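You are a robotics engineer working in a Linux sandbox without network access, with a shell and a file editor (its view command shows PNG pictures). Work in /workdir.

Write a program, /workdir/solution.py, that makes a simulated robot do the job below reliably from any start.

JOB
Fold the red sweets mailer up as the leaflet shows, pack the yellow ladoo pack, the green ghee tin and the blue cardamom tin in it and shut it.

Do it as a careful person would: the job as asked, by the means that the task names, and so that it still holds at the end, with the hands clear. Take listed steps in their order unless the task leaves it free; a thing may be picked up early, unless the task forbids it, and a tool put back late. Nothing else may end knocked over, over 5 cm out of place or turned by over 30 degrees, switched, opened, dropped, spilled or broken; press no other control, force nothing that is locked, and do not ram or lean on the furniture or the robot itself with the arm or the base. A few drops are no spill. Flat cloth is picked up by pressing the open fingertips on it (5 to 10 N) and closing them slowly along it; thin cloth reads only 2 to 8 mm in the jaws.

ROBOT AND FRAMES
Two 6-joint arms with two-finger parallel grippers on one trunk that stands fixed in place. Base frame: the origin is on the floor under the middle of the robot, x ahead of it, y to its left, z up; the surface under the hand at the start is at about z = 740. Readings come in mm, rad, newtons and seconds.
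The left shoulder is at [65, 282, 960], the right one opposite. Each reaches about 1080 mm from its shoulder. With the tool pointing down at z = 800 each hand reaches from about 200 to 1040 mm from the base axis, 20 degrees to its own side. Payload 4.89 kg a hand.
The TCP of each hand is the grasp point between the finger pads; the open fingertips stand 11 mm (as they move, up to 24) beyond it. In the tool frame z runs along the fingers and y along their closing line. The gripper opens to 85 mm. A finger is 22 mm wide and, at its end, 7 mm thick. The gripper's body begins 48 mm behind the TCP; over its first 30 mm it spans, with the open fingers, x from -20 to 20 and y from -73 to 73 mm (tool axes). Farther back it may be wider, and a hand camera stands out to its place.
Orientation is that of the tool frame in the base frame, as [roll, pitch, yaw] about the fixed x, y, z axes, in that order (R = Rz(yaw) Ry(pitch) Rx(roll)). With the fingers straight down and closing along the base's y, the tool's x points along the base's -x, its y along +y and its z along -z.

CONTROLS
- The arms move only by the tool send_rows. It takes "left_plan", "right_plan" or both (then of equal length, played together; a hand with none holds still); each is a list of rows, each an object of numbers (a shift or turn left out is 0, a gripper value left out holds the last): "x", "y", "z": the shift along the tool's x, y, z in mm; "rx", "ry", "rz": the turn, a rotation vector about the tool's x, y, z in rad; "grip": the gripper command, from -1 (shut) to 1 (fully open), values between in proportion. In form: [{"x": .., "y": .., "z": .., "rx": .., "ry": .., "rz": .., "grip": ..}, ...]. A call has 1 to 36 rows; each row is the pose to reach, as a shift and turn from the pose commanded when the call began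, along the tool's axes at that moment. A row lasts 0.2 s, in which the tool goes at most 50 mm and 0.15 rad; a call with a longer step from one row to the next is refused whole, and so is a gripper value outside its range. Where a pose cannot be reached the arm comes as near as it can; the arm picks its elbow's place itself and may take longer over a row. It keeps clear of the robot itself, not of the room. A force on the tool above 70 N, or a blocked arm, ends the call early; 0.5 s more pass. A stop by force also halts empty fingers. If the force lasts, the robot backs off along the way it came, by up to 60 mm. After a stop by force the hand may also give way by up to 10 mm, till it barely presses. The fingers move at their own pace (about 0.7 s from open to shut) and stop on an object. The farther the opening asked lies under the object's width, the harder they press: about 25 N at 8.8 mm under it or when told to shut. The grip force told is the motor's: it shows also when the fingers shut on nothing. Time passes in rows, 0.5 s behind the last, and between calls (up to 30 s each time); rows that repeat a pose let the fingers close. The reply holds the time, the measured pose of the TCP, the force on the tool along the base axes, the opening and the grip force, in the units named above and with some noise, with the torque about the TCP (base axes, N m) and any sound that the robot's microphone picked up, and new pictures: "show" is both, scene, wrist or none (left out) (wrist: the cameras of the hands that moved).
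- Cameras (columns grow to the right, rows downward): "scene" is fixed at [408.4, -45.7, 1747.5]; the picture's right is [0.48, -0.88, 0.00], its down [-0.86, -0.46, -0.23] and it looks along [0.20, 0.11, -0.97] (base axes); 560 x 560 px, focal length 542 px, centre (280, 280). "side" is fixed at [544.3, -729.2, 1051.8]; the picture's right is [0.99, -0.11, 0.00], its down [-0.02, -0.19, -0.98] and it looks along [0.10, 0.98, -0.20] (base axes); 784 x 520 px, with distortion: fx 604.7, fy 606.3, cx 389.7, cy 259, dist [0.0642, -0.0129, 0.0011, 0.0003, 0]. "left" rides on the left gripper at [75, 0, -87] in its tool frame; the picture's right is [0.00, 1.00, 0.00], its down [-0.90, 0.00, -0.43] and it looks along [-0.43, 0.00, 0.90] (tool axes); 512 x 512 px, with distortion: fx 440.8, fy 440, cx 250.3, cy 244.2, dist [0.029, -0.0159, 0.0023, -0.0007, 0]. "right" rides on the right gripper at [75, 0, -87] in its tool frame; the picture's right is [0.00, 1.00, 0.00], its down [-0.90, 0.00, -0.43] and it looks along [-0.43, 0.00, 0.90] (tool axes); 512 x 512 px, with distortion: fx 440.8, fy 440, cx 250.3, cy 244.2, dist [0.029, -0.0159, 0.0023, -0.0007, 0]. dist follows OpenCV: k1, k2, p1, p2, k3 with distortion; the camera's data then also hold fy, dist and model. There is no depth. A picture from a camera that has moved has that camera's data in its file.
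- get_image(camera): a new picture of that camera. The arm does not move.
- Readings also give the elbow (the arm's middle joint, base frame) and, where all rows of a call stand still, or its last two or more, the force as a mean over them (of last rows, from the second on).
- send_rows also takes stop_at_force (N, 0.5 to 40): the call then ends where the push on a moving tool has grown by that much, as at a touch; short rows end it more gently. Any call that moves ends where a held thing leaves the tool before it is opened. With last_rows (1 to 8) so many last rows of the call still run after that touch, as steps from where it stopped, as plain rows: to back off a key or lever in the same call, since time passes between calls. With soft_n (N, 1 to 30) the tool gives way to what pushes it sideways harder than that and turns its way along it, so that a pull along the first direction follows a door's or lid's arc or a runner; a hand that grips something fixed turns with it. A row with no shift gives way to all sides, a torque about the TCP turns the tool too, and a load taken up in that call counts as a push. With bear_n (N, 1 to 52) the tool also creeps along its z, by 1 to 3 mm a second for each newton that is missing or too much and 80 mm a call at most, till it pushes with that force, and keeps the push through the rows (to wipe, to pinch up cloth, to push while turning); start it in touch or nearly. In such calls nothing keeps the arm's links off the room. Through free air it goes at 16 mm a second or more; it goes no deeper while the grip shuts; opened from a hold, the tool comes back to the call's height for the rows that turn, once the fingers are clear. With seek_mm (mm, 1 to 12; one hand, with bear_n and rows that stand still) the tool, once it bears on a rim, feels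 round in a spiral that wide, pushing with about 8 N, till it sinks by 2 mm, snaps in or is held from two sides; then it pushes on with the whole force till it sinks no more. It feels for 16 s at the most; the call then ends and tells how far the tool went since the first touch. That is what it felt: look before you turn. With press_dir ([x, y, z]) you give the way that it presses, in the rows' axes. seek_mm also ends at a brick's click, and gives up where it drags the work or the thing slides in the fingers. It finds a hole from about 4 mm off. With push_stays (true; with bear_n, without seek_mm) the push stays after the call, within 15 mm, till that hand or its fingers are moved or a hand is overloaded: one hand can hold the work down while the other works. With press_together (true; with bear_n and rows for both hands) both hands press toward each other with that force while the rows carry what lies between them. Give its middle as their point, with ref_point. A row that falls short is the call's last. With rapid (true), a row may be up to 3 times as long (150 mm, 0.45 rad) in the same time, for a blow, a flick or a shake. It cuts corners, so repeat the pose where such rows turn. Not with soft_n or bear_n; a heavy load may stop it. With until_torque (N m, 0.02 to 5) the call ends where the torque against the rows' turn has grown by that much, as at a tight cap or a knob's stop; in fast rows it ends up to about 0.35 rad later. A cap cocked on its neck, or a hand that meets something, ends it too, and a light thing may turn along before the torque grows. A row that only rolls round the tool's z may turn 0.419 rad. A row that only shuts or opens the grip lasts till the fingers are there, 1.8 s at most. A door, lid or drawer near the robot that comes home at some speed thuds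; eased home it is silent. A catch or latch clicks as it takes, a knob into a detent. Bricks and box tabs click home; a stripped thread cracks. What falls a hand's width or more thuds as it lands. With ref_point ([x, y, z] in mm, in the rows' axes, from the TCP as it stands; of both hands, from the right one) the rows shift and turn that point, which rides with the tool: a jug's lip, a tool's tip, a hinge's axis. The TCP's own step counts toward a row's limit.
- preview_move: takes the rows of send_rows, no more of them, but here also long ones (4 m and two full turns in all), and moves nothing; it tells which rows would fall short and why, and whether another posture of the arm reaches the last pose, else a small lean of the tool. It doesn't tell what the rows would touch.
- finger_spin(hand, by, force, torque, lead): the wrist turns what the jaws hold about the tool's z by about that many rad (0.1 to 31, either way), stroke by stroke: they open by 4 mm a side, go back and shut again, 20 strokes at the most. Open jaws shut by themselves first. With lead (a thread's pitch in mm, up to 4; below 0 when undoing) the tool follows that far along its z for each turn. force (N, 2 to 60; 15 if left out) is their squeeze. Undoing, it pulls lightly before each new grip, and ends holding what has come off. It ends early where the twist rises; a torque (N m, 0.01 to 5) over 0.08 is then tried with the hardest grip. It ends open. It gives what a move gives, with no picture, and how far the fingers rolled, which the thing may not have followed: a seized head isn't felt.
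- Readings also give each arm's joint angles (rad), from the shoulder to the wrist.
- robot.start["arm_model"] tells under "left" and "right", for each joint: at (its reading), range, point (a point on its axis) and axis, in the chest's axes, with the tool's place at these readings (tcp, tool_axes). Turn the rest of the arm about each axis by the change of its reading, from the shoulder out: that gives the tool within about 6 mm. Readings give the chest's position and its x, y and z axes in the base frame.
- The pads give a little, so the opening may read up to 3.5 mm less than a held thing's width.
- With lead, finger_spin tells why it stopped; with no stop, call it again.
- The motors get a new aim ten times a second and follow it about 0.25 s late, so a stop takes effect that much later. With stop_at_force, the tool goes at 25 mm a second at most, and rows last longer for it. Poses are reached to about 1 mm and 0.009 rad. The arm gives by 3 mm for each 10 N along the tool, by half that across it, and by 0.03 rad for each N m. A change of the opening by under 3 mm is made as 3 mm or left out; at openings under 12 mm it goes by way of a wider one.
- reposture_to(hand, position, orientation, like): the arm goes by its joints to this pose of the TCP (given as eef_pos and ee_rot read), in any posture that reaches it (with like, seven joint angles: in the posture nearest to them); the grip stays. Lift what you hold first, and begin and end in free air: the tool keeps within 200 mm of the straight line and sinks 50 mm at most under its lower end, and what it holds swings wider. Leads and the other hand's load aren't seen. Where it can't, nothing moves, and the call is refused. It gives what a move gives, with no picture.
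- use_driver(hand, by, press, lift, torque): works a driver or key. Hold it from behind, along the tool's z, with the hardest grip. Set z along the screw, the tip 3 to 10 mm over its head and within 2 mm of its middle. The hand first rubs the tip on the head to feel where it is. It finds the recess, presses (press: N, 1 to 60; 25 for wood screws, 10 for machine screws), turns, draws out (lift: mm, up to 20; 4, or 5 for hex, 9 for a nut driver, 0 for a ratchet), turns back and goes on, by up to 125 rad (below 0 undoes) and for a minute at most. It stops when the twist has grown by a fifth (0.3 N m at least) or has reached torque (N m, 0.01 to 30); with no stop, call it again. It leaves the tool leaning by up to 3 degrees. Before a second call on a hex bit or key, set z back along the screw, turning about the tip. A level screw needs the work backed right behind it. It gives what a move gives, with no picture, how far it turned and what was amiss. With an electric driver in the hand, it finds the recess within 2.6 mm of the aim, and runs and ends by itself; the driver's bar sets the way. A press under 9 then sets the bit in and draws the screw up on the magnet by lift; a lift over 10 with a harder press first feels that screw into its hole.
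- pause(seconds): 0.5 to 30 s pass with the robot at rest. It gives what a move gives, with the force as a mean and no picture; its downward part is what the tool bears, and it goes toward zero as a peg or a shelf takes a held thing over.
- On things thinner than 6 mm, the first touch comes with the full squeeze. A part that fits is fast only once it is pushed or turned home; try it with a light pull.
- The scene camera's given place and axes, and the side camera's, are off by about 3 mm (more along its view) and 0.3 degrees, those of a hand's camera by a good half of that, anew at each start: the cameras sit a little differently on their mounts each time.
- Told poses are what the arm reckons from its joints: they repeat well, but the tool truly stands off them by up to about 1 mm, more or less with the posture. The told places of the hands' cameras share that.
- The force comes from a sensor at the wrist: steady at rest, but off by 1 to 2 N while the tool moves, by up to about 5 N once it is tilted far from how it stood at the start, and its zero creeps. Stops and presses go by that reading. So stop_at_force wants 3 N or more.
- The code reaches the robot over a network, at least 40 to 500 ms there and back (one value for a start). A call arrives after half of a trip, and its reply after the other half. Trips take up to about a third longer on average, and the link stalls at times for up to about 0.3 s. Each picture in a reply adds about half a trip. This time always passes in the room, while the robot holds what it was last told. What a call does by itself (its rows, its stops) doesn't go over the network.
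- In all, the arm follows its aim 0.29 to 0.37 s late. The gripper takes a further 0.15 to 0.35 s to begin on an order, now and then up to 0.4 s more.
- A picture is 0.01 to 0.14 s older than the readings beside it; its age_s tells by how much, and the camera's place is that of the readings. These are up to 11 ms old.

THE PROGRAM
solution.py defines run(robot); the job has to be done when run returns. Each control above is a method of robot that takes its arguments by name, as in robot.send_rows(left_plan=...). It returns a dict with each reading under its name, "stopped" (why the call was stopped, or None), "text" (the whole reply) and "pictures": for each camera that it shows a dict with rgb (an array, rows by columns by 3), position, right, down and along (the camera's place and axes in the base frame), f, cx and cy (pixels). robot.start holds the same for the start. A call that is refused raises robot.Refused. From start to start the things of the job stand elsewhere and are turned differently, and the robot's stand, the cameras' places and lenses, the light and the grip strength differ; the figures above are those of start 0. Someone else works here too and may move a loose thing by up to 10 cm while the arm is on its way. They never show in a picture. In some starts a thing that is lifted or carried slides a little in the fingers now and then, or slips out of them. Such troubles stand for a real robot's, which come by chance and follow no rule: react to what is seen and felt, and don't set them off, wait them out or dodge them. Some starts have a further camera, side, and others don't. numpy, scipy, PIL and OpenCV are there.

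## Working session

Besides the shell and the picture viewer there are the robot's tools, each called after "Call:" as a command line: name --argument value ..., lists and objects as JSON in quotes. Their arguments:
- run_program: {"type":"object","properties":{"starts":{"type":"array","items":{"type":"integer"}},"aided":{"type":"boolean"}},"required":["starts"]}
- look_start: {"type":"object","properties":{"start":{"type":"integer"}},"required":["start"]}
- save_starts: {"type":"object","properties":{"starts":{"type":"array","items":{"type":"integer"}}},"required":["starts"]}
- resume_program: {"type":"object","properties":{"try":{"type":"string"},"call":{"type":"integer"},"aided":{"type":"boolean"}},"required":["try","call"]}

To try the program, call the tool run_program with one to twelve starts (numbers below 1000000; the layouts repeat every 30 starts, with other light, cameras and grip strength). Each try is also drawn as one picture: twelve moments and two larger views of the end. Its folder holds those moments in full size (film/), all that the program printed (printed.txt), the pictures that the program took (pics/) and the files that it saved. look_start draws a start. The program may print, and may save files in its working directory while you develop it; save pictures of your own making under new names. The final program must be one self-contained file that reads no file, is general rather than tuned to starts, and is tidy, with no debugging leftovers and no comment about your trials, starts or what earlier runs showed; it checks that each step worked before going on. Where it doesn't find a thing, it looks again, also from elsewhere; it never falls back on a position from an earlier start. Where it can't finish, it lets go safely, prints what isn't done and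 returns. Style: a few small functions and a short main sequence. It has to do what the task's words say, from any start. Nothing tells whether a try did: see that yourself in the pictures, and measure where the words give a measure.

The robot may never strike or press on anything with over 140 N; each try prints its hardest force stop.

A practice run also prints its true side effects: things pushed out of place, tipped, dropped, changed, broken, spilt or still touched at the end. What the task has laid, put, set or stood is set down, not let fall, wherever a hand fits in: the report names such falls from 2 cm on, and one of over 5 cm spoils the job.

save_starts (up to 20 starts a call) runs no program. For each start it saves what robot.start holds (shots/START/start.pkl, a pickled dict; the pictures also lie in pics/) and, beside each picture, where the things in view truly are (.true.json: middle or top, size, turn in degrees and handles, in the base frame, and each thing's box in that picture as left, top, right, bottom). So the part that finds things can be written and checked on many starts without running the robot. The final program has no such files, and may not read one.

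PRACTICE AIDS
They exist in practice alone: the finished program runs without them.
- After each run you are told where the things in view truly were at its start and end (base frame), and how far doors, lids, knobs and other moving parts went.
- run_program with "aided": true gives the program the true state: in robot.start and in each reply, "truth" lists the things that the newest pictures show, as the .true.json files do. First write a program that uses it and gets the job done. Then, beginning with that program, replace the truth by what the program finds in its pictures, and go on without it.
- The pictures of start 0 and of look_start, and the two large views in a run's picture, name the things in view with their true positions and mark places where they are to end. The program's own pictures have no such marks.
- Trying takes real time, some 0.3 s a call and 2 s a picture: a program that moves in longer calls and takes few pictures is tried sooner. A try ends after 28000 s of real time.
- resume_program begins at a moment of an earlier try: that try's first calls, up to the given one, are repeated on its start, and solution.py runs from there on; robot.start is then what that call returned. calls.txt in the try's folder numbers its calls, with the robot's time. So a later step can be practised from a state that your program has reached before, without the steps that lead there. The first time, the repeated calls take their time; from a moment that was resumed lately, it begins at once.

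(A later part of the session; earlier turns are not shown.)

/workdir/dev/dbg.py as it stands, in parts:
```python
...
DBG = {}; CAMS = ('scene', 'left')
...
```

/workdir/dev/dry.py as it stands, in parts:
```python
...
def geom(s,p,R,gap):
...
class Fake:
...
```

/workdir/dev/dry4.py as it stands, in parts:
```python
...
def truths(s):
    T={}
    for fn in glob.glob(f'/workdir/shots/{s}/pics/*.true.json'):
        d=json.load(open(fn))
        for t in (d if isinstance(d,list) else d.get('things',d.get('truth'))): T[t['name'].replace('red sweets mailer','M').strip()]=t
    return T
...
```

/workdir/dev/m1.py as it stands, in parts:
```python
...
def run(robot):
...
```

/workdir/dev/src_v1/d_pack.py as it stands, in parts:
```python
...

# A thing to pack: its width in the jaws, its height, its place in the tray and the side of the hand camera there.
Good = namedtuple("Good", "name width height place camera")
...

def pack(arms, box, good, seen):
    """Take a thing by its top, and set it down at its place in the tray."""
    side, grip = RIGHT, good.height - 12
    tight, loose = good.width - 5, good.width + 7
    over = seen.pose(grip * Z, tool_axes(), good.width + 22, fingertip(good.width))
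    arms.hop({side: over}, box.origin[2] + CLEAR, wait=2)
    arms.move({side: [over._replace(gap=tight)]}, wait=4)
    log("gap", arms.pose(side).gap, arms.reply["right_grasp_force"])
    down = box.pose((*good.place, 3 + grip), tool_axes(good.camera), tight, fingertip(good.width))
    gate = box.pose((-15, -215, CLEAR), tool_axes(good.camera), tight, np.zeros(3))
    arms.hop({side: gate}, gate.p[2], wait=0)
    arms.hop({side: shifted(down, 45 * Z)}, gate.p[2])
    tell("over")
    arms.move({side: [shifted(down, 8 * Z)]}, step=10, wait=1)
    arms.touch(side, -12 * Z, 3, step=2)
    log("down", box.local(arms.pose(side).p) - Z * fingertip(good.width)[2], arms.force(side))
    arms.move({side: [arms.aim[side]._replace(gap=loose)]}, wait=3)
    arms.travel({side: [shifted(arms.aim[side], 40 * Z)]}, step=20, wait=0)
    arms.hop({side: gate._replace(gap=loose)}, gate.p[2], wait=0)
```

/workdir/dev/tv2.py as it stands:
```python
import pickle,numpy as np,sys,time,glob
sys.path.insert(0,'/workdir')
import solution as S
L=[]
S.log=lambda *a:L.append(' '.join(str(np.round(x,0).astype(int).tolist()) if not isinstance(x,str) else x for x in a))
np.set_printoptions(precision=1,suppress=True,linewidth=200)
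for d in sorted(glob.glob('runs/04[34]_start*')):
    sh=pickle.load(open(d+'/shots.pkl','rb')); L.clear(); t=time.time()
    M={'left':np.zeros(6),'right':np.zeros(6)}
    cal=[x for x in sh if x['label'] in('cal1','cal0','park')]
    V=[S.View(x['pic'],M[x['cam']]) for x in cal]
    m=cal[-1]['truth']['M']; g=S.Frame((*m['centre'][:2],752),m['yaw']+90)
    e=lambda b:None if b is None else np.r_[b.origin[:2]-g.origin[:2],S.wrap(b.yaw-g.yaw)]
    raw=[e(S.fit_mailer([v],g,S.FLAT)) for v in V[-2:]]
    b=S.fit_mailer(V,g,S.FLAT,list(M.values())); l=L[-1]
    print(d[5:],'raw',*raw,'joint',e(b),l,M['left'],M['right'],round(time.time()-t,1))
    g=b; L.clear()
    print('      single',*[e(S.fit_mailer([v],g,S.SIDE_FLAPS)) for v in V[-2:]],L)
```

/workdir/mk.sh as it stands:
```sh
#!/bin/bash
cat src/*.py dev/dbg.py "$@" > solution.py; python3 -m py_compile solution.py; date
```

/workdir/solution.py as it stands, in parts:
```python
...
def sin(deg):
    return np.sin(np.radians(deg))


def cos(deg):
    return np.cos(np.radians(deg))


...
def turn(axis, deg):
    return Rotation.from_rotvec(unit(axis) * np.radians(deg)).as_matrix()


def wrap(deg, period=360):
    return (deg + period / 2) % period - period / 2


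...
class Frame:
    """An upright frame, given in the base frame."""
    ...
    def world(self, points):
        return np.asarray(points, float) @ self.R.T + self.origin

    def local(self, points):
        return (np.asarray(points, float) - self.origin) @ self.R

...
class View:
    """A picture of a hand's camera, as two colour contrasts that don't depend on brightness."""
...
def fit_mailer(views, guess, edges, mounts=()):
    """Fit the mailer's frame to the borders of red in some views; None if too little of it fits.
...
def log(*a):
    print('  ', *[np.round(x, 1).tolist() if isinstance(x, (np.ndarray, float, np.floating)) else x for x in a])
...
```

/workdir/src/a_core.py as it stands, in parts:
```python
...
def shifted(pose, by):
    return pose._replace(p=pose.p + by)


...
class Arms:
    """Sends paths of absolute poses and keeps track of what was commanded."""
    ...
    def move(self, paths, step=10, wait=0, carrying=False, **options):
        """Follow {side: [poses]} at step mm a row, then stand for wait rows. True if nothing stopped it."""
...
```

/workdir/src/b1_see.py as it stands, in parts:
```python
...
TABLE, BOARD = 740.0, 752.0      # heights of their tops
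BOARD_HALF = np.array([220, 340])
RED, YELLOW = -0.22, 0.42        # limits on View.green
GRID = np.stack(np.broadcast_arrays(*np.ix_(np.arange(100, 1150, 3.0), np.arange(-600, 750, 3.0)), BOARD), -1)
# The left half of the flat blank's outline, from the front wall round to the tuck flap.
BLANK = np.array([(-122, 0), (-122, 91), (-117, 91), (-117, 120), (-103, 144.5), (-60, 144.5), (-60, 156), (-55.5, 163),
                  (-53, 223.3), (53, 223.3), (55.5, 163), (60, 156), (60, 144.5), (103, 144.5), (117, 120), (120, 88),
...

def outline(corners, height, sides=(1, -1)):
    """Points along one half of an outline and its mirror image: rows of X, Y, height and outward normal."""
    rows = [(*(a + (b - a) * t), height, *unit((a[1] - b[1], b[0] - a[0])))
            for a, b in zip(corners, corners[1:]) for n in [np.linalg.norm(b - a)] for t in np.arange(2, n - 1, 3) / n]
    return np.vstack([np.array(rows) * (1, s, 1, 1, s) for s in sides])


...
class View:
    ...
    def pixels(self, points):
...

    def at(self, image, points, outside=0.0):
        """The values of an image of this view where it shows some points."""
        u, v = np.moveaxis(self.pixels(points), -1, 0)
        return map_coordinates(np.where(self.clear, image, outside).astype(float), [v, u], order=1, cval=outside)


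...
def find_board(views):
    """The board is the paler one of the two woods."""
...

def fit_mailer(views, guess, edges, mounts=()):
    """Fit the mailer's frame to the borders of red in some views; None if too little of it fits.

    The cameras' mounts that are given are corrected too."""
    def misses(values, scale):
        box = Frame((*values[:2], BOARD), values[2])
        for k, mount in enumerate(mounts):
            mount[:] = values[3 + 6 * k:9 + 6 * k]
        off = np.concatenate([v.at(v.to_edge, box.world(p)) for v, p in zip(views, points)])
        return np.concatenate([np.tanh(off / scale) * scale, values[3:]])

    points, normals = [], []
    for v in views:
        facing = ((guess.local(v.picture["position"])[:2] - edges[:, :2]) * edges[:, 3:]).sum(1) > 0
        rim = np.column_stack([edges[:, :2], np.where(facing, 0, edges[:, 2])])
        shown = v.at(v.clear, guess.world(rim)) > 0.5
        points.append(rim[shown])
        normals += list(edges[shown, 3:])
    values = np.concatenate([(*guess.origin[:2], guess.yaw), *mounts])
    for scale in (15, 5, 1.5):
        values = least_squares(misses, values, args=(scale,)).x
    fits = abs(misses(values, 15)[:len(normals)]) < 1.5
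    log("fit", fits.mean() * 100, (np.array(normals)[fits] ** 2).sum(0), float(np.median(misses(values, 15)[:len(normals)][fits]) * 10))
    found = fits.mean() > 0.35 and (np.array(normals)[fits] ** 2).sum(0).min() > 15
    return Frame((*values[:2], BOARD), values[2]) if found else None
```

View /workdir/v/a.png

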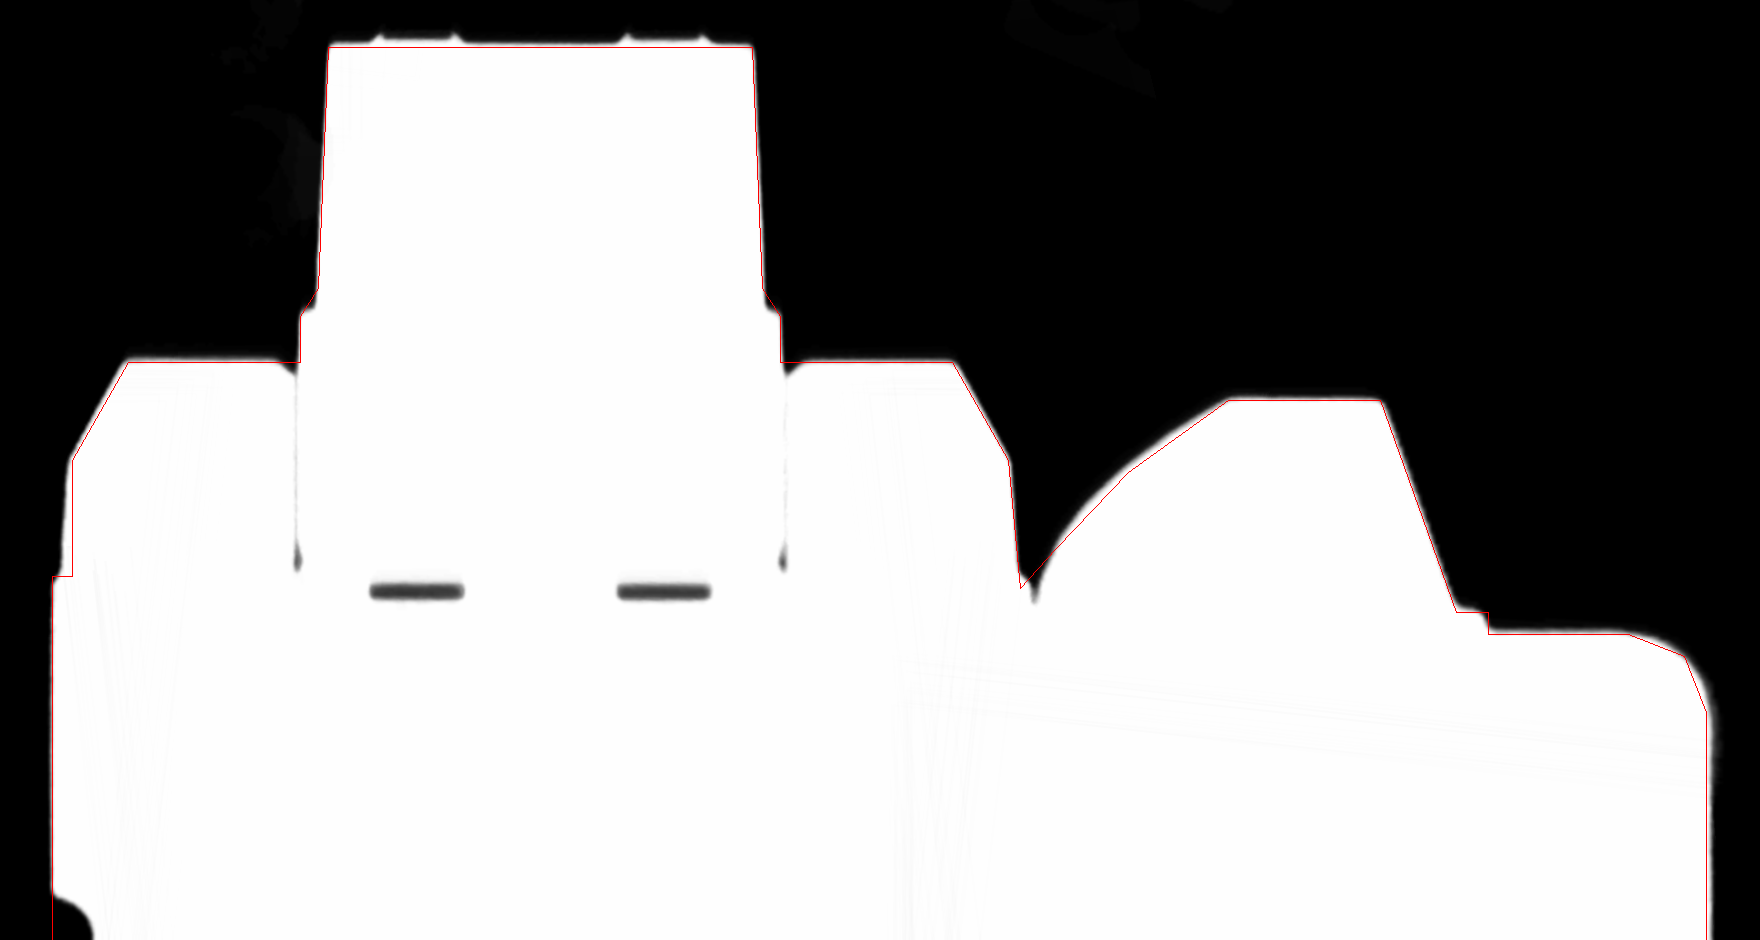

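```bash
cd /workdir && python3 - <<'E'
p='src/b1_see.py'; s=open(p).read()
a=s.index("BLANK = np.array"); b=s.index("def outline")
s=s[:a]+'''BLANK = np.array([(-122, 0), (-122, 90), (-119.5, 92), (-117.5, 119.5), (-103.5, 144.5), (-60, 144.5), (-60, 156), (-55.7, 158),
                  (-52.7, 223.6), (52.7, 223.6), (55.7, 158), (60, 156), (60, 144.5), (103.5, 144.5), (117.5, 119.5), (119.5, 90),
                  (124, 87), (129.5, 100), (147, 119), (172, 135.3), (210, 135.3), (229, 82), (237, 82), (237, 76.7), (274, 76.7),
                  (286, 70.5), (292.5, 57), (292.5, 0)])


'''+s[b:]
s=s.replace("RED, YELLOW = -0.22","RED, YELLOW = -0.28")
open(p,'w').write(s)
E
./mk.sh dev/m4.py; python3 dev/tv3.py | head -8;  python3 dev/tv2.py
```

```text
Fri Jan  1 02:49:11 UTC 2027
043_start14 [0.5 0.1 0.2] [-1.5  1.2  1.7  0.5 -3.9  1.6] [ 0.4  1.8 -1.9  1.   2.7  3.8]
044_start1 [ 0.2  0.3 -0.4] [ 0.3  1.2  1.7 -1.3 -2.  -2.2] [-3.7  0.7 -2.1  2.5 -0.6  1.7]
044_start11 [ 0.3 -0.8 -0.1] [ 1.8  0.8  0.6  1.5 -3.4 -4.9] [-0.8  1.5 -1.8  1.1  0.6 -3.1]
044_start15 [-1.5  0.9 -0.4] [-0.6 -0.1 -1.7 -1.  -4.7 -0.8] [-2.1  1.6  1.   2.3 -1.6 -1.8]
044_start21 [ 0.3 -0.3 -0.2] [-0.6  1.4  0.2 -0.   0.2  3.4] [-2.2  2.4 -2.1  1.1 -0.8  4.8]
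044_start25 [-0.1  0.5  0.2] [ 2.9  0.5 -2.4 -0.2 -2.8 -1.7] [-0.5  0.5  0.4 -0.  -1.1 -0.7]
044_start5 [-0.4 -0.1  0. ] [ 1.4  1.3 -2.4 -1.  -7.4 -2.9] [ 0.   1.5 -6.9  1.5 -0.3 -0.3]
044_start8 [ 1.  -0.2  0.2] [ 0.6  0.  -3.7 -1.5  0.5  4.7] [-3.5  0.1 -3.4 -0.   7.4  7.2]
043_start14 raw [-2.6 -2.1  0. ] [ 0.8  2.4 -0.4] joint [0.5 0.1 0.2] fit 95 [452, 464] 1 [-2.3  1.3  1.3  0.2 -1.5  2.2] [ 1.3  1.7 -2.5 -0.1 -0.5  2.6] 0.9
      single [-1.  -0.3 -0.3] [ 0.6  0.7 -0.1] ['fit 99 [42, 34] 0', 'fit 97 [42, 33] -1']
044_start1 raw [-0.1 -1.1 -0.3] [ 3.8 -2.3 -0.3] joint [ 0.  -0.9 -0.3] fit 79 [450, 319] -3 [-0.5  2.1  1.9 -0.1  1.7 -4.2] [-3.1 -0.4 -2.9  0.9 -2.1  0.7] 1.4
      single [-1.2  2.3 -0.4] [-0.6 -0.6  0.1] ['fit 97 [42, 33] -1', 'fit 99 [42, 34] -3']
044_start11 raw [ 2.  -1.3  0.2] [ 0.6  0.1 -0. ] joint [ 0.2 -0.9 -0.1] fit 95 [457, 466] 0 [ 0.4  0.7  0.3  0.7  1.6 -3.7] [-0.6  1.5 -2.3  0.6  0.1 -3. ] 0.8
      single [-0.2  0.1 -0.1] [ 0.1 -0.2  0. ] ['fit 97 [42, 33] 0', 'fit 99 [42, 34] -3']
044_start15 raw [-3.7  1.1 -0.4] [ 0.7  1.8 -0.3] joint [-1.6  0.8 -0.4] fit 93 [466, 445] -1 [-1.8  0.4 -1.9  0.6 -0.2  0.1] [-2.1  1.5  0.7  1.4 -1.2 -1.1] 0.7
      single [-0.4  0.4 -0.1] [-0.2 -0.5  0. ] ['fit 99 [42, 34] -1', 'fit 99 [42, 34] -3']
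044_start21 raw [-0.9 -2.1 -0.5] [2.6 2.  0. ] joint [ 0.2 -0.3 -0.2] fit 93 [442, 460] -1 [-0.5  1.7 -0.1  0.5 -0.3  3. ] [-1.6  2.6 -2.5  1.2 -2.6  3.9] 0.7
      single [-0.2  0.3 -0. ] [ 0.2 -0.2  0. ] ['fit 97 [42, 33] -2', 'fit 92 [37, 34] -2']
044_start25 raw [ 1.   0.8 -0.2] [0.  0.6 0.3] joint [-0.1  0.4  0.2] fit 91 [462, 429] -3 [ 1.7  0.9 -2.4  1.1  1.5 -1. ] [-0.5  0.8  0.1  0.6 -0.9 -0.7] 0.9
      single [-0.8  0.8 -0.2] [-0.8 -0.6  0.2] ['fit 99 [42, 34] -2', 'fit 99 [42, 34] -4']
044_start5 raw [-2.2 -1.3 -0.4] [-0.5 -0.6  0.5] joint [-0.5 -0.2  0. ] fit 93 [461, 442] -1 [-0.6  1.2 -2.5 -1.4 -0.1 -0.7] [ 0.1  1.3 -7.1  0.4 -0.3 -0.5] 0.8
      single [-0.7  0.4 -0.2] [-0.6 -0.5  0.2] ['fit 96 [42, 32] -2', 'fit 99 [42, 34] -3']
044_start8 raw [-0.8  0.1 -0.8] [ 2.7 -0.9  0.2] joint [ 0.9 -0.2  0.2] fit 93 [458, 445] -2 [ 0.8  0.3 -4.  -0.9 -0.3  3.7] [-0.9 -0.3 -3.7 -1.5 -1.7  4.3] 0.8
      single [-1.4  0.4 -0.4] [-0.4 -0.5  0.2] ['fit 99 [42, 34] 0', 'fit 99 [42, 34] -1']
```

```bash
cd /workdir && cat > dev/tv4.py <<'E'
import pickle,numpy as np,sys,time,glob
sys.path.insert(0,'/workdir')
import solution as S
L=[]
S.log=lambda *a:L.append(int(a[1]))
np.set_printoptions(precision=1,suppress=True,linewidth=220)
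for d in ('runs/044_start1','runs/044_start8','runs/044_start25'):
    sh=pickle.load(open(d+'/shots.pkl','rb')); L.clear()
    M={'left':np.zeros(6),'right':np.zeros(6)}
    k=max(i for i,x in enumerate(sh) if x['label']=='slid')-1; cal=sh[k:]
    V=[S.View(x['pic'],M[x['cam']]) for x in cal]
    m=cal[-1]['truth']['M']; g=S.Frame((*m['centre'][:2],752),m['yaw']+90)
    g=S.fit_mailer(V,g,S.FLAT,list(M.values()))
    e=lambda b:None if b is None else np.r_[b.origin[:2]-g.origin[:2],S.wrap(b.yaw-g.yaw)]
    for x,v in zip(cal,V): print(d[9:],x['label'],x['cam'],e(S.fit_mailer([v],g,S.FLAT)),L[-1],x['pic']['age_s'],x['truth']['M']['centre'],x['truth']['M']['yaw'])
E
python3 dev/tv4.py
```

```text
start1 slid left [ 0.1 -0.1  0. ] 97 0.038 [479.0, 239.0, 753.0] -89.0
start1 slid right [ 0.  -0.1  0.1] 97 0.041 [479.0, 239.0, 753.0] -89.0
start1 cal1 left [0.3 0.4 0.1] 98 0.044 [479.0, 239.0, 753.0] -89.0
start1 cal1 right [-0.3 -0.8  0.2] 97 0.047 [479.0, 239.0, 753.0] -89.0
start1 cal0 left [-0.1  0.4  0. ] 95 0.024 [479.0, 239.0, 753.0] -89.0
start1 cal0 right [-1.  -1.6  0.1] 94 0.037 [479.0, 239.0, 753.0] -89.0
start1 park left [-0.4  0.3 -0.1] 96 0.047 [479.0, 239.0, 753.0] -89.0
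start1 park right [-0.6 -2.4  0.2] 96 0.017 [479.0, 239.0, 753.0] -89.0
start8 slid left [-0.1 -0.  -0. ] 97 0.052 [462.0, 80.0, 753.0] -90.0
start8 slid right [ 0.5  0.5 -0.1] 94 0.026 [462.0, 80.0, 753.0] -90.0
start8 cal1 left [-0.1  0.6 -0. ] 97 0.029 [462.0, 80.0, 753.0] -90.0
start8 cal1 right [ 0.2 -0.4 -0.1] 98 0.026 [462.0, 80.0, 753.0] -90.0
start8 cal0 left [-0.5  0.3 -0.1] 95 0.024 [462.0, 80.0, 753.0] -90.0
start8 cal0 right [ 0.3 -0.2 -0.2] 91 0.044 [462.0, 80.0, 753.0] -90.0
start8 park left [-1.1  0.2 -0.3] 96 0.022 [462.0, 80.0, 753.0] -90.0
start8 park right [-0.5 -0.3  0.2] 97 0.052 [462.0, 80.0, 753.0] -90.0
start25 slid left [ 0.1  0.3 -0. ] 97 0.04 [465.0, 232.0, 753.0] -89.0
start25 slid right [-0.  0.  0.] 96 0.05 [465.0, 232.0, 753.0] -89.0
start25 cal1 left [ 0.   0.3 -0. ] 92 0.041 [465.0, 232.0, 753.0] -89.0
start25 cal1 right [ 0.1 -0.6  0.1] 95 0.041 [465.0, 232.0, 753.0] -89.0
start25 cal0 left [-0.4  0.6 -0. ] 97 0.033 [465.0, 232.0, 753.0] -89.0
start25 cal0 right [-0.3 -0.5  0.1] 92 0.032 [465.0, 232.0, 753.0] -89.0
start25 park left [-0.4  0.5 -0.1] 96 0.027 [465.0, 232.0, 753.0] -89.0
start25 park right [-0.5 -0.5  0.1] 95 0.047 [465.0, 232.0, 753.0] -89.0
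```

```bash
cd /workdir && python3 - <<'E'
p='src/b1_see.py'; s=open(p).read()
a=s.index("def fit_mailer")
s=s[:a]+'''def fit_mailer(views, guess, edges, calibrate=False):
    """Fit the mailer's frame to the borders of red in some views; None if too little of it fits.

    With calibrate, the views are of one camera, and its mount is corrected too."""
    def misses(values, scale):
        box = Frame((*values[:2], BOARD), values[2])
        if calibrate:
            views[0].mount[:] = values[3:]
        off = np.concatenate([v.at(v.to_edge, box.world(p)) for v, p in zip(views, points)])
        return np.concatenate([np.tanh(off / scale) * scale, values[3:]])

    points, normals = [], []
    for v in views:
        facing = ((guess.local(v.picture["position"])[:2] - edges[:, :2]) * edges[:, 3:]).sum(1) > 0
        rim = np.column_stack([edges[:, :2], np.where(facing, 0, edges[:, 2])])
        shown = v.at(v.clear, guess.world(rim)) > 0.5
        points.append(rim[shown])
        normals += list(edges[shown, 3:])
    values = np.array([*guess.origin[:2], guess.yaw] + [0.0] * 6 * calibrate)
    for scale in (15, 5, 1.5):
        values = least_squares(misses, values, args=(scale,)).x
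    fits = abs(misses(values, 15)[:len(normals)]) < 1.5
    log("fit", fits.mean() * 100, (np.array(normals)[fits] ** 2).sum(0))
    found = fits.mean() > 0.35 and (np.array(normals)[fits] ** 2).sum(0).min() > 15
    return Frame((*values[:2], BOARD), values[2]) if found else None


# A thing to pack: its size, whether it is a tin, its place in the tray and the side of the hand camera there.
Good = namedtuple("Good", "name size round place camera")
GOODS = (Good("yellow ladoo pack", np.array([88, 46, 36]), False, (3, -3), -X),
         Good("green ghee tin", np.array([46, 46, 36]), True, (0, 48.5), -Y),
         Good("blue cardamom tin", np.array([40, 40, 30]), True, (0, -51.5), -Y))
Solid = namedtuple("Solid", "middle axes")
AROUND = np.array([(cos(a), sin(a)) for a in range(0, 360, 10)])


def silhouette(view, board, good):
    """The patch of a good's colour and size on or near the board: its hull in pixels, its middle and its turn."""
    if "blue" in good.name:      # its label and its bare lid are both cooler than the board
        on_board = board.world([(x, y, 0) for x in range(-210, 220, 10) for y in range(-330, 340, 10)])
        green, warm = view.at(view.green, on_board, 9), view.at(view.warm, on_board)
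        colour = view.warm < np.median(np.append(warm[(green > -0.1) & (green < 0.33)], 0.4)) - 0.12
    else:
        colour = view.green > YELLOW
    mask = cv2.morphologyEx((colour & view.clear).astype("u1"), cv2.MORPH_OPEN, np.ones((4, 4), "u1"), anchor=(2, 2))
    near = int(4 * view.picture["f"] / (view.picture["position"][2] - BOARD)) * 2 + 1
    mask = cv2.morphologyEx(mask, cv2.MORPH_CLOSE, np.ones((near, near), "u1"))
    for patch in sorted(cv2.findContours(mask, cv2.RETR_EXTERNAL, cv2.CHAIN_APPROX_SIMPLE)[0], key=cv2.contourArea)[::-1]:
        hull = cv2.convexHull(patch)[:, 0]
        middle, (a, b), yaw = cv2.minAreaRect(view.on_level(hull, BOARD + 22).astype("f4"))
        if (0.8 < max(a, b) / good.size[0] < 1.55 and 0.75 < min(a, b) / good.size[2] < 2.1
                and (abs(board.local((*middle, BOARD))[:2]) < BOARD_HALF + 130).all()):
            return hull, np.array([*middle, BOARD + good.size[2] / 2]), yaw + 90 * (b > a)
    return None


def fit_good(views, board, good):
    """Fit a good's shape to its silhouettes in two views; None if they don't show one and the same thing."""
    seen = [silhouette(v, board, good) for v in views]
    if not all(seen):
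        return None
    rim = AROUND if good.round else [(1, 1), (1, -1), (-1, 1), (-1, -1)]
    shape = np.array([(x, y, z) for x, y in rim for z in (1, -1)]) * good.size / 2
    extent = lambda pixels: (pixels @ AROUND.T).max(0)

    def misses(values, axes):
        points = values[:3] + shape @ (Rotation.from_rotvec(values[3:] / 50).as_matrix() @ axes).T
        return np.concatenate([extent(v.pixels(points)) - extent(s[0]) for v, s in zip(views, seen)] + [values[3:] / 20])

    _, middle, yaw = seen[-1]
    fit, axes = min(((least_squares(misses, [*middle, 0, 0, 0], loss="soft_l1", args=(axes,)), axes)
                     for roll in (0, -30, 30, 90) for axes in [turn(Z, yaw) @ turn(X, roll)]), key=lambda f: f[0].cost)
    middle, axes = fit.x[:3], Rotation.from_rotvec(fit.x[3:] / 50).as_matrix() @ axes
    up = axes[2, 2]
    if good.round and abs(up) < 0.5:      # it lies on its side, and its lid is warmer than its label
        ends = [middle + good.size[0] / 2 * Z + end * axes[:, 2] * np.arange(5, 14)[:, None] for end in (1, -1)]
        up = np.subtract(*(sum(v.at(v.tint, end).mean() for v in views) for end in ends))
    log("good", float(np.abs(fit.fun).mean()) * 10)
    return Solid(middle, axes if up > 0 else axes @ turn(X, 180)) if np.abs(fit.fun).mean() < 4 else None
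'''
s=s.replace('''    def at(self, image''','''    def on_level(self, pixels, z):
        """Roughly where the rays of some pixels meet a level."""
        cam = self.picture
        rays = (pixels - (cam["cx"], cam["cy"])) / cam["f"] @ [cam["right"], cam["down"]] + cam["along"]
        return cam["position"][:2] + rays[:, :2] / rays[:, 2:] * (z - cam["position"][2])

    def at(self, image''')
s=s.replace('np.ones((4, 4), "u1"), anchor=(2, 2))','np.ones((3, 3), "u1"))')
open(p,'w').write(s)
p='src/d_pack.py'; s=open(p).read()
a=s.index("# A thing to pack"); b=s.index("def pack")
open(p,'w').write(s[:a]+s[b:])
E
./mk.sh dev/m4.py; cat > dev/tv5.py <<'E'
import pickle,numpy as np,sys,time,glob,cv2
sys.path.insert(0,'/workdir')
import solution as S
from dev.dry4 import truths
from PIL import Image
L=[]
S.log=lambda *a:L.append(int(a[1]))
np.set_printoptions(precision=1,suppress=True,linewidth=220)
W=np.zeros((6*128,12*128,3),'u1')
for i,d in enumerate(sorted(glob.glob('runs/04[34]_start*'))):
    sh=pickle.load(open(d+'/shots.pkl','rb')); T=truths(int(d.split('start')[1])); m=np.zeros(6)
    V=[S.View(x['pic'],m) for x in sh[-6:] if x['cam']=='right']
    t=sh[-1]['truth']['M']; S.fit_mailer(V,S.Frame((*t['centre'][:2],752),t['yaw']+90),S.FLAT,True)
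    sv=[S.View(x['pic'],m) for x in sh[:2]]; B=S.find_board(sv)
    for j,g in enumerate(S.GOODS):
        t=T[g.name]; c=S.silhouette(sv[1],B,g); V=[S.View(x['pic'],m) for x in sh if x['label']==g.name]; t0=time.time()
        f=S.fit_good(V,B,g)
        print(d[9:],g.name[:6],'coarse',c and c[1][:2]-t['centre'][:2],'fit',f and (f.middle-t['centre'],round(np.degrees(np.arccos(f.axes[2,2]))),f.axes[:2,2],None if g.round else round(S.wrap(np.degrees(np.arctan2(f.axes[1,0],f.axes[0,0]))-t['yaw'],180),1)),'true tilt',t['tilt'],L[-1],round(time.time()-t0,1))
        for k,v in enumerate(V):
            im=v.picture['rgb'].copy(); s=S.silhouette(v,B,g)
            if s: cv2.polylines(im,[s[0]],True,(0,255,255),1)
            u=v.pixels(np.array(t['centre'],float)); w=(300,170,160)[j]
            r,cc=(i//4)*3+j,(i%4)*2+k
            W[r*128:r*128+128,cc*128:cc*128+128]=cv2.resize(cv2.getRectSubPix(im,(w,w),tuple(map(float,u))),(128,128),interpolation=cv2.INTER_AREA)
Image.fromarray(W[:,:1024]).save('v/a.png')
E
python3 dev/tv5.py | sed 's/array//g'
```

```text
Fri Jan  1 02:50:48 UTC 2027
start14 yellow coarse [ 3.9 -0.7] fit None true tilt 0 64 0.1
start14 green  coarse [ 2.1 -1.7] fit (([ 1.8,  1.1, -3.9]), 5, ([-0.1, -0.1]), None) true tilt 0 13 0.1
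start14 blue c coarse [ 1.7 -0.1] fit (([ 1.3,  0.6, -3.2]), 5, ([-0. , -0.1]), None) true tilt 0 10 0.1
start1 yellow coarse [-5.   3.6] fit None true tilt 0 65 0.1
start1 green  coarse [-8.2  2.4] fit (([ 1.4,  0.4, -5.3]), 7, ([-0.1, -0.1]), None) true tilt 0 25 0.1
start1 blue c coarse [-4.7 -0.4] fit (([ 1.5, -1.2, -4.6]), 4, ([-0.1, -0. ]), None) true tilt 0 13 0.1
start11 yellow coarse [0.5 1.9] fit None true tilt 0 47 0.0
start11 green  coarse [-1.8  1.8] fit (([ 0.9,  0.9, -4.9]), 6, ([-0.1, -0.1]), None) true tilt 0 16 0.1
start11 blue c coarse [-4.2  1.8] fit (([ 0.6, -0.4, -5.7]), 23, ([-0.1, -0.4]), None) true tilt 31 7 0.1
start15 yellow coarse [-6.7  0.7] fit (([ 1. ,  0.7, -7. ]), 6, ([-0.1,  0. ]), np.float64(-1.2)) true tilt 0 29 0.1
start15 green  coarse None fit (([-0.5,  1.3, -3.6]), 6, ([-0.1, -0.1]), None) true tilt 0 16 0.1
start15 blue c coarse None fit (([-0.7,  0.5, -3.1]), 5, ([-0.1, -0.1]), None) true tilt 0 11 0.2
start21 yellow coarse [-1.6 -0.8] fit None true tilt 0 50 0.1
start21 green  coarse [-4.3  1. ] fit (([ 2.2,  1.2, -5. ]), 6, ([-0.1, -0.1]), None) true tilt 0 17 0.1
start21 blue c coarse [-3. -3.] fit (([ 1. ,  0.3, -3.8]), 4, ([-0., -0.]), None) true tilt 0 10 0.1
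start25 yellow coarse [-1.9  2. ] fit (([ 2.9,  0.2, -8.4]), 86, ([-0.9,  0.4]), np.float64(1.7)) true tilt 0 35 0.1
start25 green  coarse [-2.9  0.1] fit (([ 1.9, -0.3, -6.9]), 19, ([-0.1, -0.3]), None) true tilt 23 8 0.1
start25 blue c coarse [-2.1 -0.8] fit (([ 0.6, -0.5, -3.5]), 5, ([-0.1, -0.1]), None) true tilt 0 12 0.1
start5 yellow coarse [-0.5  1.3] fit None true tilt 0 49 0.1
start5 green  coarse [-4.5  1.9] fit (([ 0.8,  1.5, -3.3]), 9, ([-0.1, -0.1]), None) true tilt 0 18 0.1
start5 blue c coarse None fit None true tilt 87 45 0.1
start8 yellow coarse None fit None true tilt 12 52 0.0
start8 green  coarse [-0.3  0.5] fit (([ 3.4,  0.1, -4.7]), 5, ([-0.1, -0. ]), None) true tilt 0 15 0.1
start8 blue c coarse [ 0.5 -2.6] fit (([ 3. , -0.3, -4.3]), 4, ([-0.1, -0.1]), None) true tilt 0 11 0.1
```

View /workdir/v/a.png

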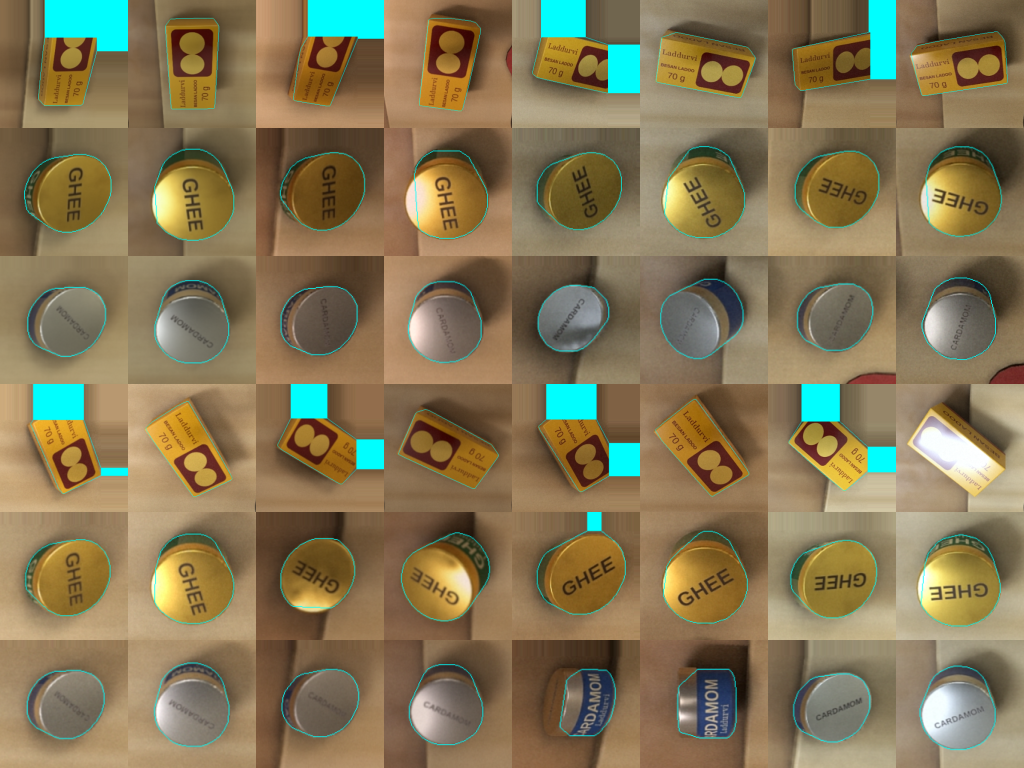

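```bash
cd /workdir && cat > dev/tv6.py <<'E'
import pickle,numpy as np,sys,time,glob,cv2
sys.path.insert(0,'/workdir')
import solution as S
from dev.dry4 import truths
from scipy.optimize import least_squares
S.log=lambda *a:None
np.set_printoptions(precision=1,suppress=True,linewidth=220)
D={g.name:[] for g in S.GOODS}
for i,d in enumerate(sorted(glob.glob('runs/04[34]_start*'))):
    sh=pickle.load(open(d+'/shots.pkl','rb')); T=truths(int(d.split('start')[1])); m=np.zeros(6)
    V=[S.View(x['pic'],m) for x in sh[-6:] if x['cam']=='right']
    t=sh[-1]['truth']['M']; S.fit_mailer(V,S.Frame((*t['centre'][:2],752),t['yaw']+90),S.FLAT,True)
    sv=[S.View(x['pic'],m) for x in sh[:2]]; B=S.find_board(sv)
    for j,g in enumerate(S.GOODS):
        t=T[g.name]; V=[S.View(x['pic'],m) for x in sh if x['label']==g.name][(0 if g.round else 1):]
        if t['tilt']<2: D[g.name].append((t,[(v,S.silhouette(v,B,g)[0]) for v in V]))
print(t)
for g in S.GOODS:
    def f(p):
        out=[]
        rim=S.AROUND if g.round else np.array([(1,1),(1,-1),(-1,1),(-1,-1)])
        sh=np.vstack([np.c_[rim*p[0]/2,0*rim[:,0]+p[2]],np.c_[rim*p[1]/2,0*rim[:,0]]]) if g.round else np.vstack([np.c_[rim*p[:2]/2,0*rim[:,0]+z] for z in (0,p[2])])
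        for k,(t,vs) in enumerate(D[g.name]):
            q=p[3+3*k:6+3*k]; P=S.Frame((t['centre'][0]+q[0],t['centre'][1]+q[1],752),t['yaw']+q[2]).world(sh)
            for v,h in vs: out.append((v.pixels(P)@S.AROUND.T).max(0)-(h@S.AROUND.T).max(0))
        return np.concatenate(out+[p[3:]*0.5])
    r=least_squares(f,np.r_[g.size,np.zeros(3*len(D[g.name]))].astype(float),loss='soft_l1',f_scale=0.5)
    print(g.name,r.x[:3],np.abs(r.fun).mean().round(2),r.x[3:].reshape(-1,3)[:,:2].T)
E
python3 dev/tv6.py
```

```text
{'name': 'blue cardamom tin', 'centre': [539.0, -327.0, 767.0], 'size': [40.0, 40.0, 30.0], 'yaw': 112.0, 'tilt': 0, 'foot_top_z': [752.0, 782.0]}
yellow ladoo pack [91.5 47.1 23.7] 1.26 [[ 4.7  4.9  4.2  3.1  6.8  5.1  5. ]
 [ 0.7 -0.7  0.5  0.9 -0.6  0.7  0.4]]
green ghee tin [44.3 42.4 33.8] 0.87 [[ 0.8 -0.1 -0.5 -1.6  0.9 -0.2  2. ]
 [ 0.5 -0.5 -0.1  0.8  0.3  0.7 -0.6]]
blue cardamom tin [38.5 38.1 28.2] 0.55 [[ 0.9  0.6 -1.4  0.2 -0.1  2.2]
 [ 0.1 -1.8  0.2 -0.2 -1.  -1. ]]
```

```bash
cd /workdir && cat > dev/keep.py <<'E'
import sys; sys.path.insert(0,'/workdir')
import numpy as np, solution as S
from dev import dry
f=dry.Fake(); box=S.Frame((520,150,752),0); S.DBG.update(quiet=True,box=box); S.log=lambda *a:None; S.tell=lambda *a,**k:None
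S.Arms.lean_on=lambda self,side,direction,force,idle,first,**k:(self.move({side:[S.shifted(self.aim[side],first*direction)]},wait=8),force)[1]
S.pack=lambda *a:None; S.crease_tuck=lambda *a:1/0
try: S.run(f)
except ZeroDivisionError: pass
keys=np.array([r[0] for r in f.rows])
m,N,C,r=dry.geom(-1,*[np.array([x[1]['right'][k] for x in f.rows]) for k in range(3)])
C=C-box.origin
for k in dict.fromkeys(keys):
    c=C[keys==k][:,~np.isin(N,('base','shoulder'))]; rr=r[~np.isin(N,('base','shoulder'))]+0*c[...,0]
    low=c[...,2]-rr<44
    if low.any():
        p=c[low]; q=rr[low]; print(k,'X',int((p[:,0]-q).min()),int((p[:,0]+q).max()),'Y',int((p[:,1]-q).min()))
E
./mk.sh dev/m1.py; python3 dev/keep.py
```

```text
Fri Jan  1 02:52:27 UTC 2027
retire X -1 62 Y -61
hold X -40 62 Y -62
fold_over>loosen X -185 103 Y -207
fold_over X -208 102 Y -228
fold_front_ear X -162 62 Y -160
raise_back_wall X -40 24 Y -62
stand_wall>loosen X -20 20 Y -286
stand_wall X -20 20 Y -307
roll_wall X -20 20 Y -148
```

```bash
cd /workdir
for r in 028 032 034 036; do echo == $r; grep -E "^\[" runs/${r}_start0/printed.txt | cut -c1-150 | head -24; done
```

```text
== 028
[126] box: M[609,216,753] y-84.0 t0 lbe=86 lfe=96 rbe=90 rfe=96 | L[0,0,0] R[-2,0,26]
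[135] lifted: M[609,216,753] y-84.0 t0 lbe=86 lfe=96 liw=30 lwt=20 rbe=90 rfe=96 | L[-1,5,4] R[-2,0,26]
[139] loose: M[609,216,753] y-84.0 t0 bw=92 fw=92 liw=10 lwt=5 rbe=90 rfe=96 | L[-1,0,2] R[-2,0,26]
[142] hooked: M[609,216,753] y-84.0 t0 lbe=87 lfe=96 liw=26 low=10 lwt=18 rbe=90 rfe=96 | L[-1,3,2] R[-2,0,26]
[145] pinched: M[609,217,754] y-84.0 t0 lbe=87 lfe=96 liw=37 low=8 lwt=18 rbe=90 rfe=96 | L[0,-8,1] R[-2,0,25]
[148] 45: M[609,217,758] y-84.0 t3 lbe=88 lfe=96 liw=28 low=43 lwt=14 rbe=91 rfe=96 row=3 | L[0,0,-1] R[0,-4,26]
[151] 87: M[610,217,758] y-84.0 t3 lbe=90 lfe=96 liw=13 low=88 lwt=6 rbe=91 rfe=96 row=3 | L[-1,1,-3] R[0,-3,25]
[156] rest: M[609,217,755] y-84.0 t1 bw=92 fw=92 liw=18 lwt=7 rbe=91 rfe=96 row=2 | L[0,-1,0] R[0,2,24]
[160] stood: M[609,217,755] y-84.0 t1 lfe=96 liw=20 low=78 lwt=9 rbe=91 rfe=96 row=2 | L[0,1,1] R[0,2,26]
[163] 50: M[609,217,754] y-84.0 t0 lbe=90 lfe=96 liw=32 low=90 lwt=17 rbe=91 rfe=96 | L[0,1,2] R[0,2,25]
[166] 100: M[609,217,753] y-84.0 t0 fw=92 lbe=91 lfe=96 liw=47 low=90 lwt=50 rbe=91 rfe=96 | L[0,2,5] R[0,2,25]
[169] 150: M[609,217,753] y-84.0 t0 fw=92 lbe=98 lfe=98 liw=95 low=91 lwt=50 rbe=90 rfe=95 | L[-2,4,7] R[-1,1,25]
[172] pinched: M[609,217,754] y-84.0 t0 lbe=90 lfe=90 liw=122 low=90 lwt=58 rbe=90 rfe=95 | L[2,1,1] R[-2,0,25]
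[175] let go: M[609,217,753] y-84.0 t0 lbe=90 lfe=90 liw=108 low=89 lwt=49 rbe=90 rfe=95 | L[0,-1,1] R[-2,0,25]
[179] end: M[609,217,753] y-84.0 t0 bw=92 fw=92 lid=-22 rbe=90 rfe=95 | L[0,-1,1] R[-2,1,25]
== 032
[201] box: M[609,217,753] y-84.0 t0 fw=91 lfe=90 liw=101 low=90 lwt=78 rbe=89 rfe=94 | L[0,0,1] R[-1,0,5]
[205] R off: M[609,217,753] y-84.0 t0 bw=83 fw=83 lfe=90 liw=101 low=90 lwt=79 lid=-21 rbe=88 rfe=93 | L[0,0,1] R[-1,1,-1]
[210] 10: M[609,217,753] y-84.0 t0 bw=86 fw=88 lbe=90 lfe=90 liw=99 low=90 lwt=80 lid=-21 rbe=88 rfe=93 | L[-2,0,9] R[0,1,-1]
[213] 20: M[609,217,753] y-84.0 t0 bw=86 fw=88 lbe=90 lfe=90 liw=91 low=90 lwt=89 rbe=88 rfe=93 | L[-3,-2,19] R[0,1,-1]
[216] 35: M[609,217,754] y-84.0 t0 bw=86 fw=88 lbe=90 lfe=90 liw=87 low=90 lwt=94 rbe=88 rfe=93 | L[-6,-2,33] R[0,1,-1]
[221] end: M[609,217,753] y-84.0 t0 bw=86 fw=88 lbe=90 lfe=90 liw=87 low=90 lwt=93 lid=-21 rfe=93 | L[0,-1,0] R[-1,1,-1]
== 034
[229] box: M[609,217,753] y-84.0 t0 bw=86 fw=88 lbe=90 lfe=90 liw=87 low=90 lwt=93 rbe=88 | L[-4,1,27] R[-1,0,0]
[242] lifted: M[609,218,753] y-84.0 t0 bw=86 fw=88 lbe=90 lfe=90 liw=87 low=90 lwt=93 rbe=88 riw=26 rwt=24 | L[-1,0,28] R[-2,-6,3]
[246] loose: M[609,218,753] y-84.0 t0 bw=86 fw=88 lbe=90 lfe=90 liw=87 low=90 lwt=93 rfe=93 riw=8 rwt=7 | L[-1,0,28] R[-1,0,0]
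[249] hooked: M[609,218,753] y-84.0 t0 bw=86 fw=88 lbe=90 lfe=90 liw=87 low=90 lwt=93 rbe=88 riw=23 row=11 rwt=21 | L[-1,0,29] R[-1,-2,0]
[252] pinched: M[609,218,753] y-84.0 t0 bw=86 fw=88 lbe=90 lfe=90 liw=87 low=90 lwt=93 rbe=88 riw=27 row=14 rwt=23 | L[-1,-1,28] R[-1,3,0]
[255] 45: M[609,217,753] y-85.0 t0 bw=86 fw=88 lbe=90 lfe=90 liw=87 low=90 lwt=93 riw=18 row=48 rwt=15 | L[-2,-1,29] R[1,4,-7]
[258] 87: M[609,217,755] y-84.0 t1 bw=86 fw=88 lbe=90 lfe=90 liw=87 low=90 lwt=93 riw=6 row=88 rwt=6 | L[-3,1,29] R[1,-1,-9]
[265] 80: M[609,217,753] y-84.0 t0 fw=88 lbe=90 lfe=90 liw=87 low=90 lwt=93 rbe=90 rfe=93 riw=29 row=90 rwt=48 | L[-1,-1,28] R[0,0,2]
[268] low: M[609,217,753] y-84.0 t0 fw=88 lbe=90 lfe=90 liw=87 low=90 lwt=93 rbe=90 rfe=93 riw=47 row=90 rwt=99 | L[-1,-1,28] R[-2,-4,5]
[272] pinched: M[609,217,753] y-84.0 t0 fw=88 lbe=90 lfe=90 liw=87 low=90 lwt=93 rbe=90 rfe=90 riw=109 row=90 rwt=71 | L[-1,-1,28] R[-1,2,0]
[275] let go: M[609,217,753] y-84.0 t0 fw=88 lbe=90 lfe=90 liw=87 low=90 lwt=93 rbe=90 rfe=90 riw=101 row=90 rwt=78 | L[-1,-1,28] R[-1,1,0]
[280] pressed: M[609,217,753] y-84.0 t0 bw=89 fw=89 lbe=90 lfe=90 liw=87 low=90 rbe=90 rfe=90 riw=86 row=90 rwt=94 | L[0,-1,27] R[-5,0,18]
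[285] end: M[609,217,753] y-84.0 t0 lbe=90 lfe=90 liw=87 low=90 lwt=93 lid=-21 rbe=90 rfe=90 riw=86 row=90 rwt=93 | L[0,0,0] R[-1,1,-1]
== 036
[286] box: M[609,217,753] y-84.0 t0 lbe=90 liw=87 low=90 lwt=93 lid=-21 riw=86 row=90 rwt=93 | L[0,0,0] R[-1,1,-1]
[292] over: M[609,217,753] y-84.0 t0 bw=89 fw=89 lbe=90 liw=87 low=90 lwt=93 lid=-21 riw=86 row=90 rwt=93 | L[0,0,0] R[-1,1,0]
[298] box: M[609,217,753] y-84.0 t0 lbe=90 liw=87 low=90 lwt=93 lid=-21 riw=86 row=90 rwt=93 | L[0,0,0] R[-1,1,-1]
[304] over: M[609,217,753] y-84.0 t0 bw=89 fw=89 lbe=90 liw=87 low=90 lwt=93 lid=-21 riw=86 row=90 rwt=93 | L[0,0,0] R[-1,0,0]
[310] box: M[609,217,753] y-84.0 t0 lbe=90 liw=87 low=90 lwt=93 lid=-21 riw=86 row=90 rwt=93 | L[0,0,0] R[-1,0,-2]
[316] over: M[609,217,753] y-84.0 t0 bw=89 fw=89 liw=87 low=90 lwt=93 lid=-21 rbe=90 rfe=90 riw=86 row=90 rwt=93 | L[0,0,1] R[0,0,0]
[322] box: M[609,217,753] y-84.0 t0 liw=87 low=90 lwt=93 rbe=90 rfe=90 riw=86 row=90 rwt=93 | L[0,0,2] R[-1,0,-1]
[327] end: M[609,217,753] y-84.0 t0 lbe=90 liw=87 low=90 lwt=93 lid=-21 rbe=90 rfe=90 riw=86 row=90 rwt=93 | L[0,0,1] R[-1,0,-2]
```

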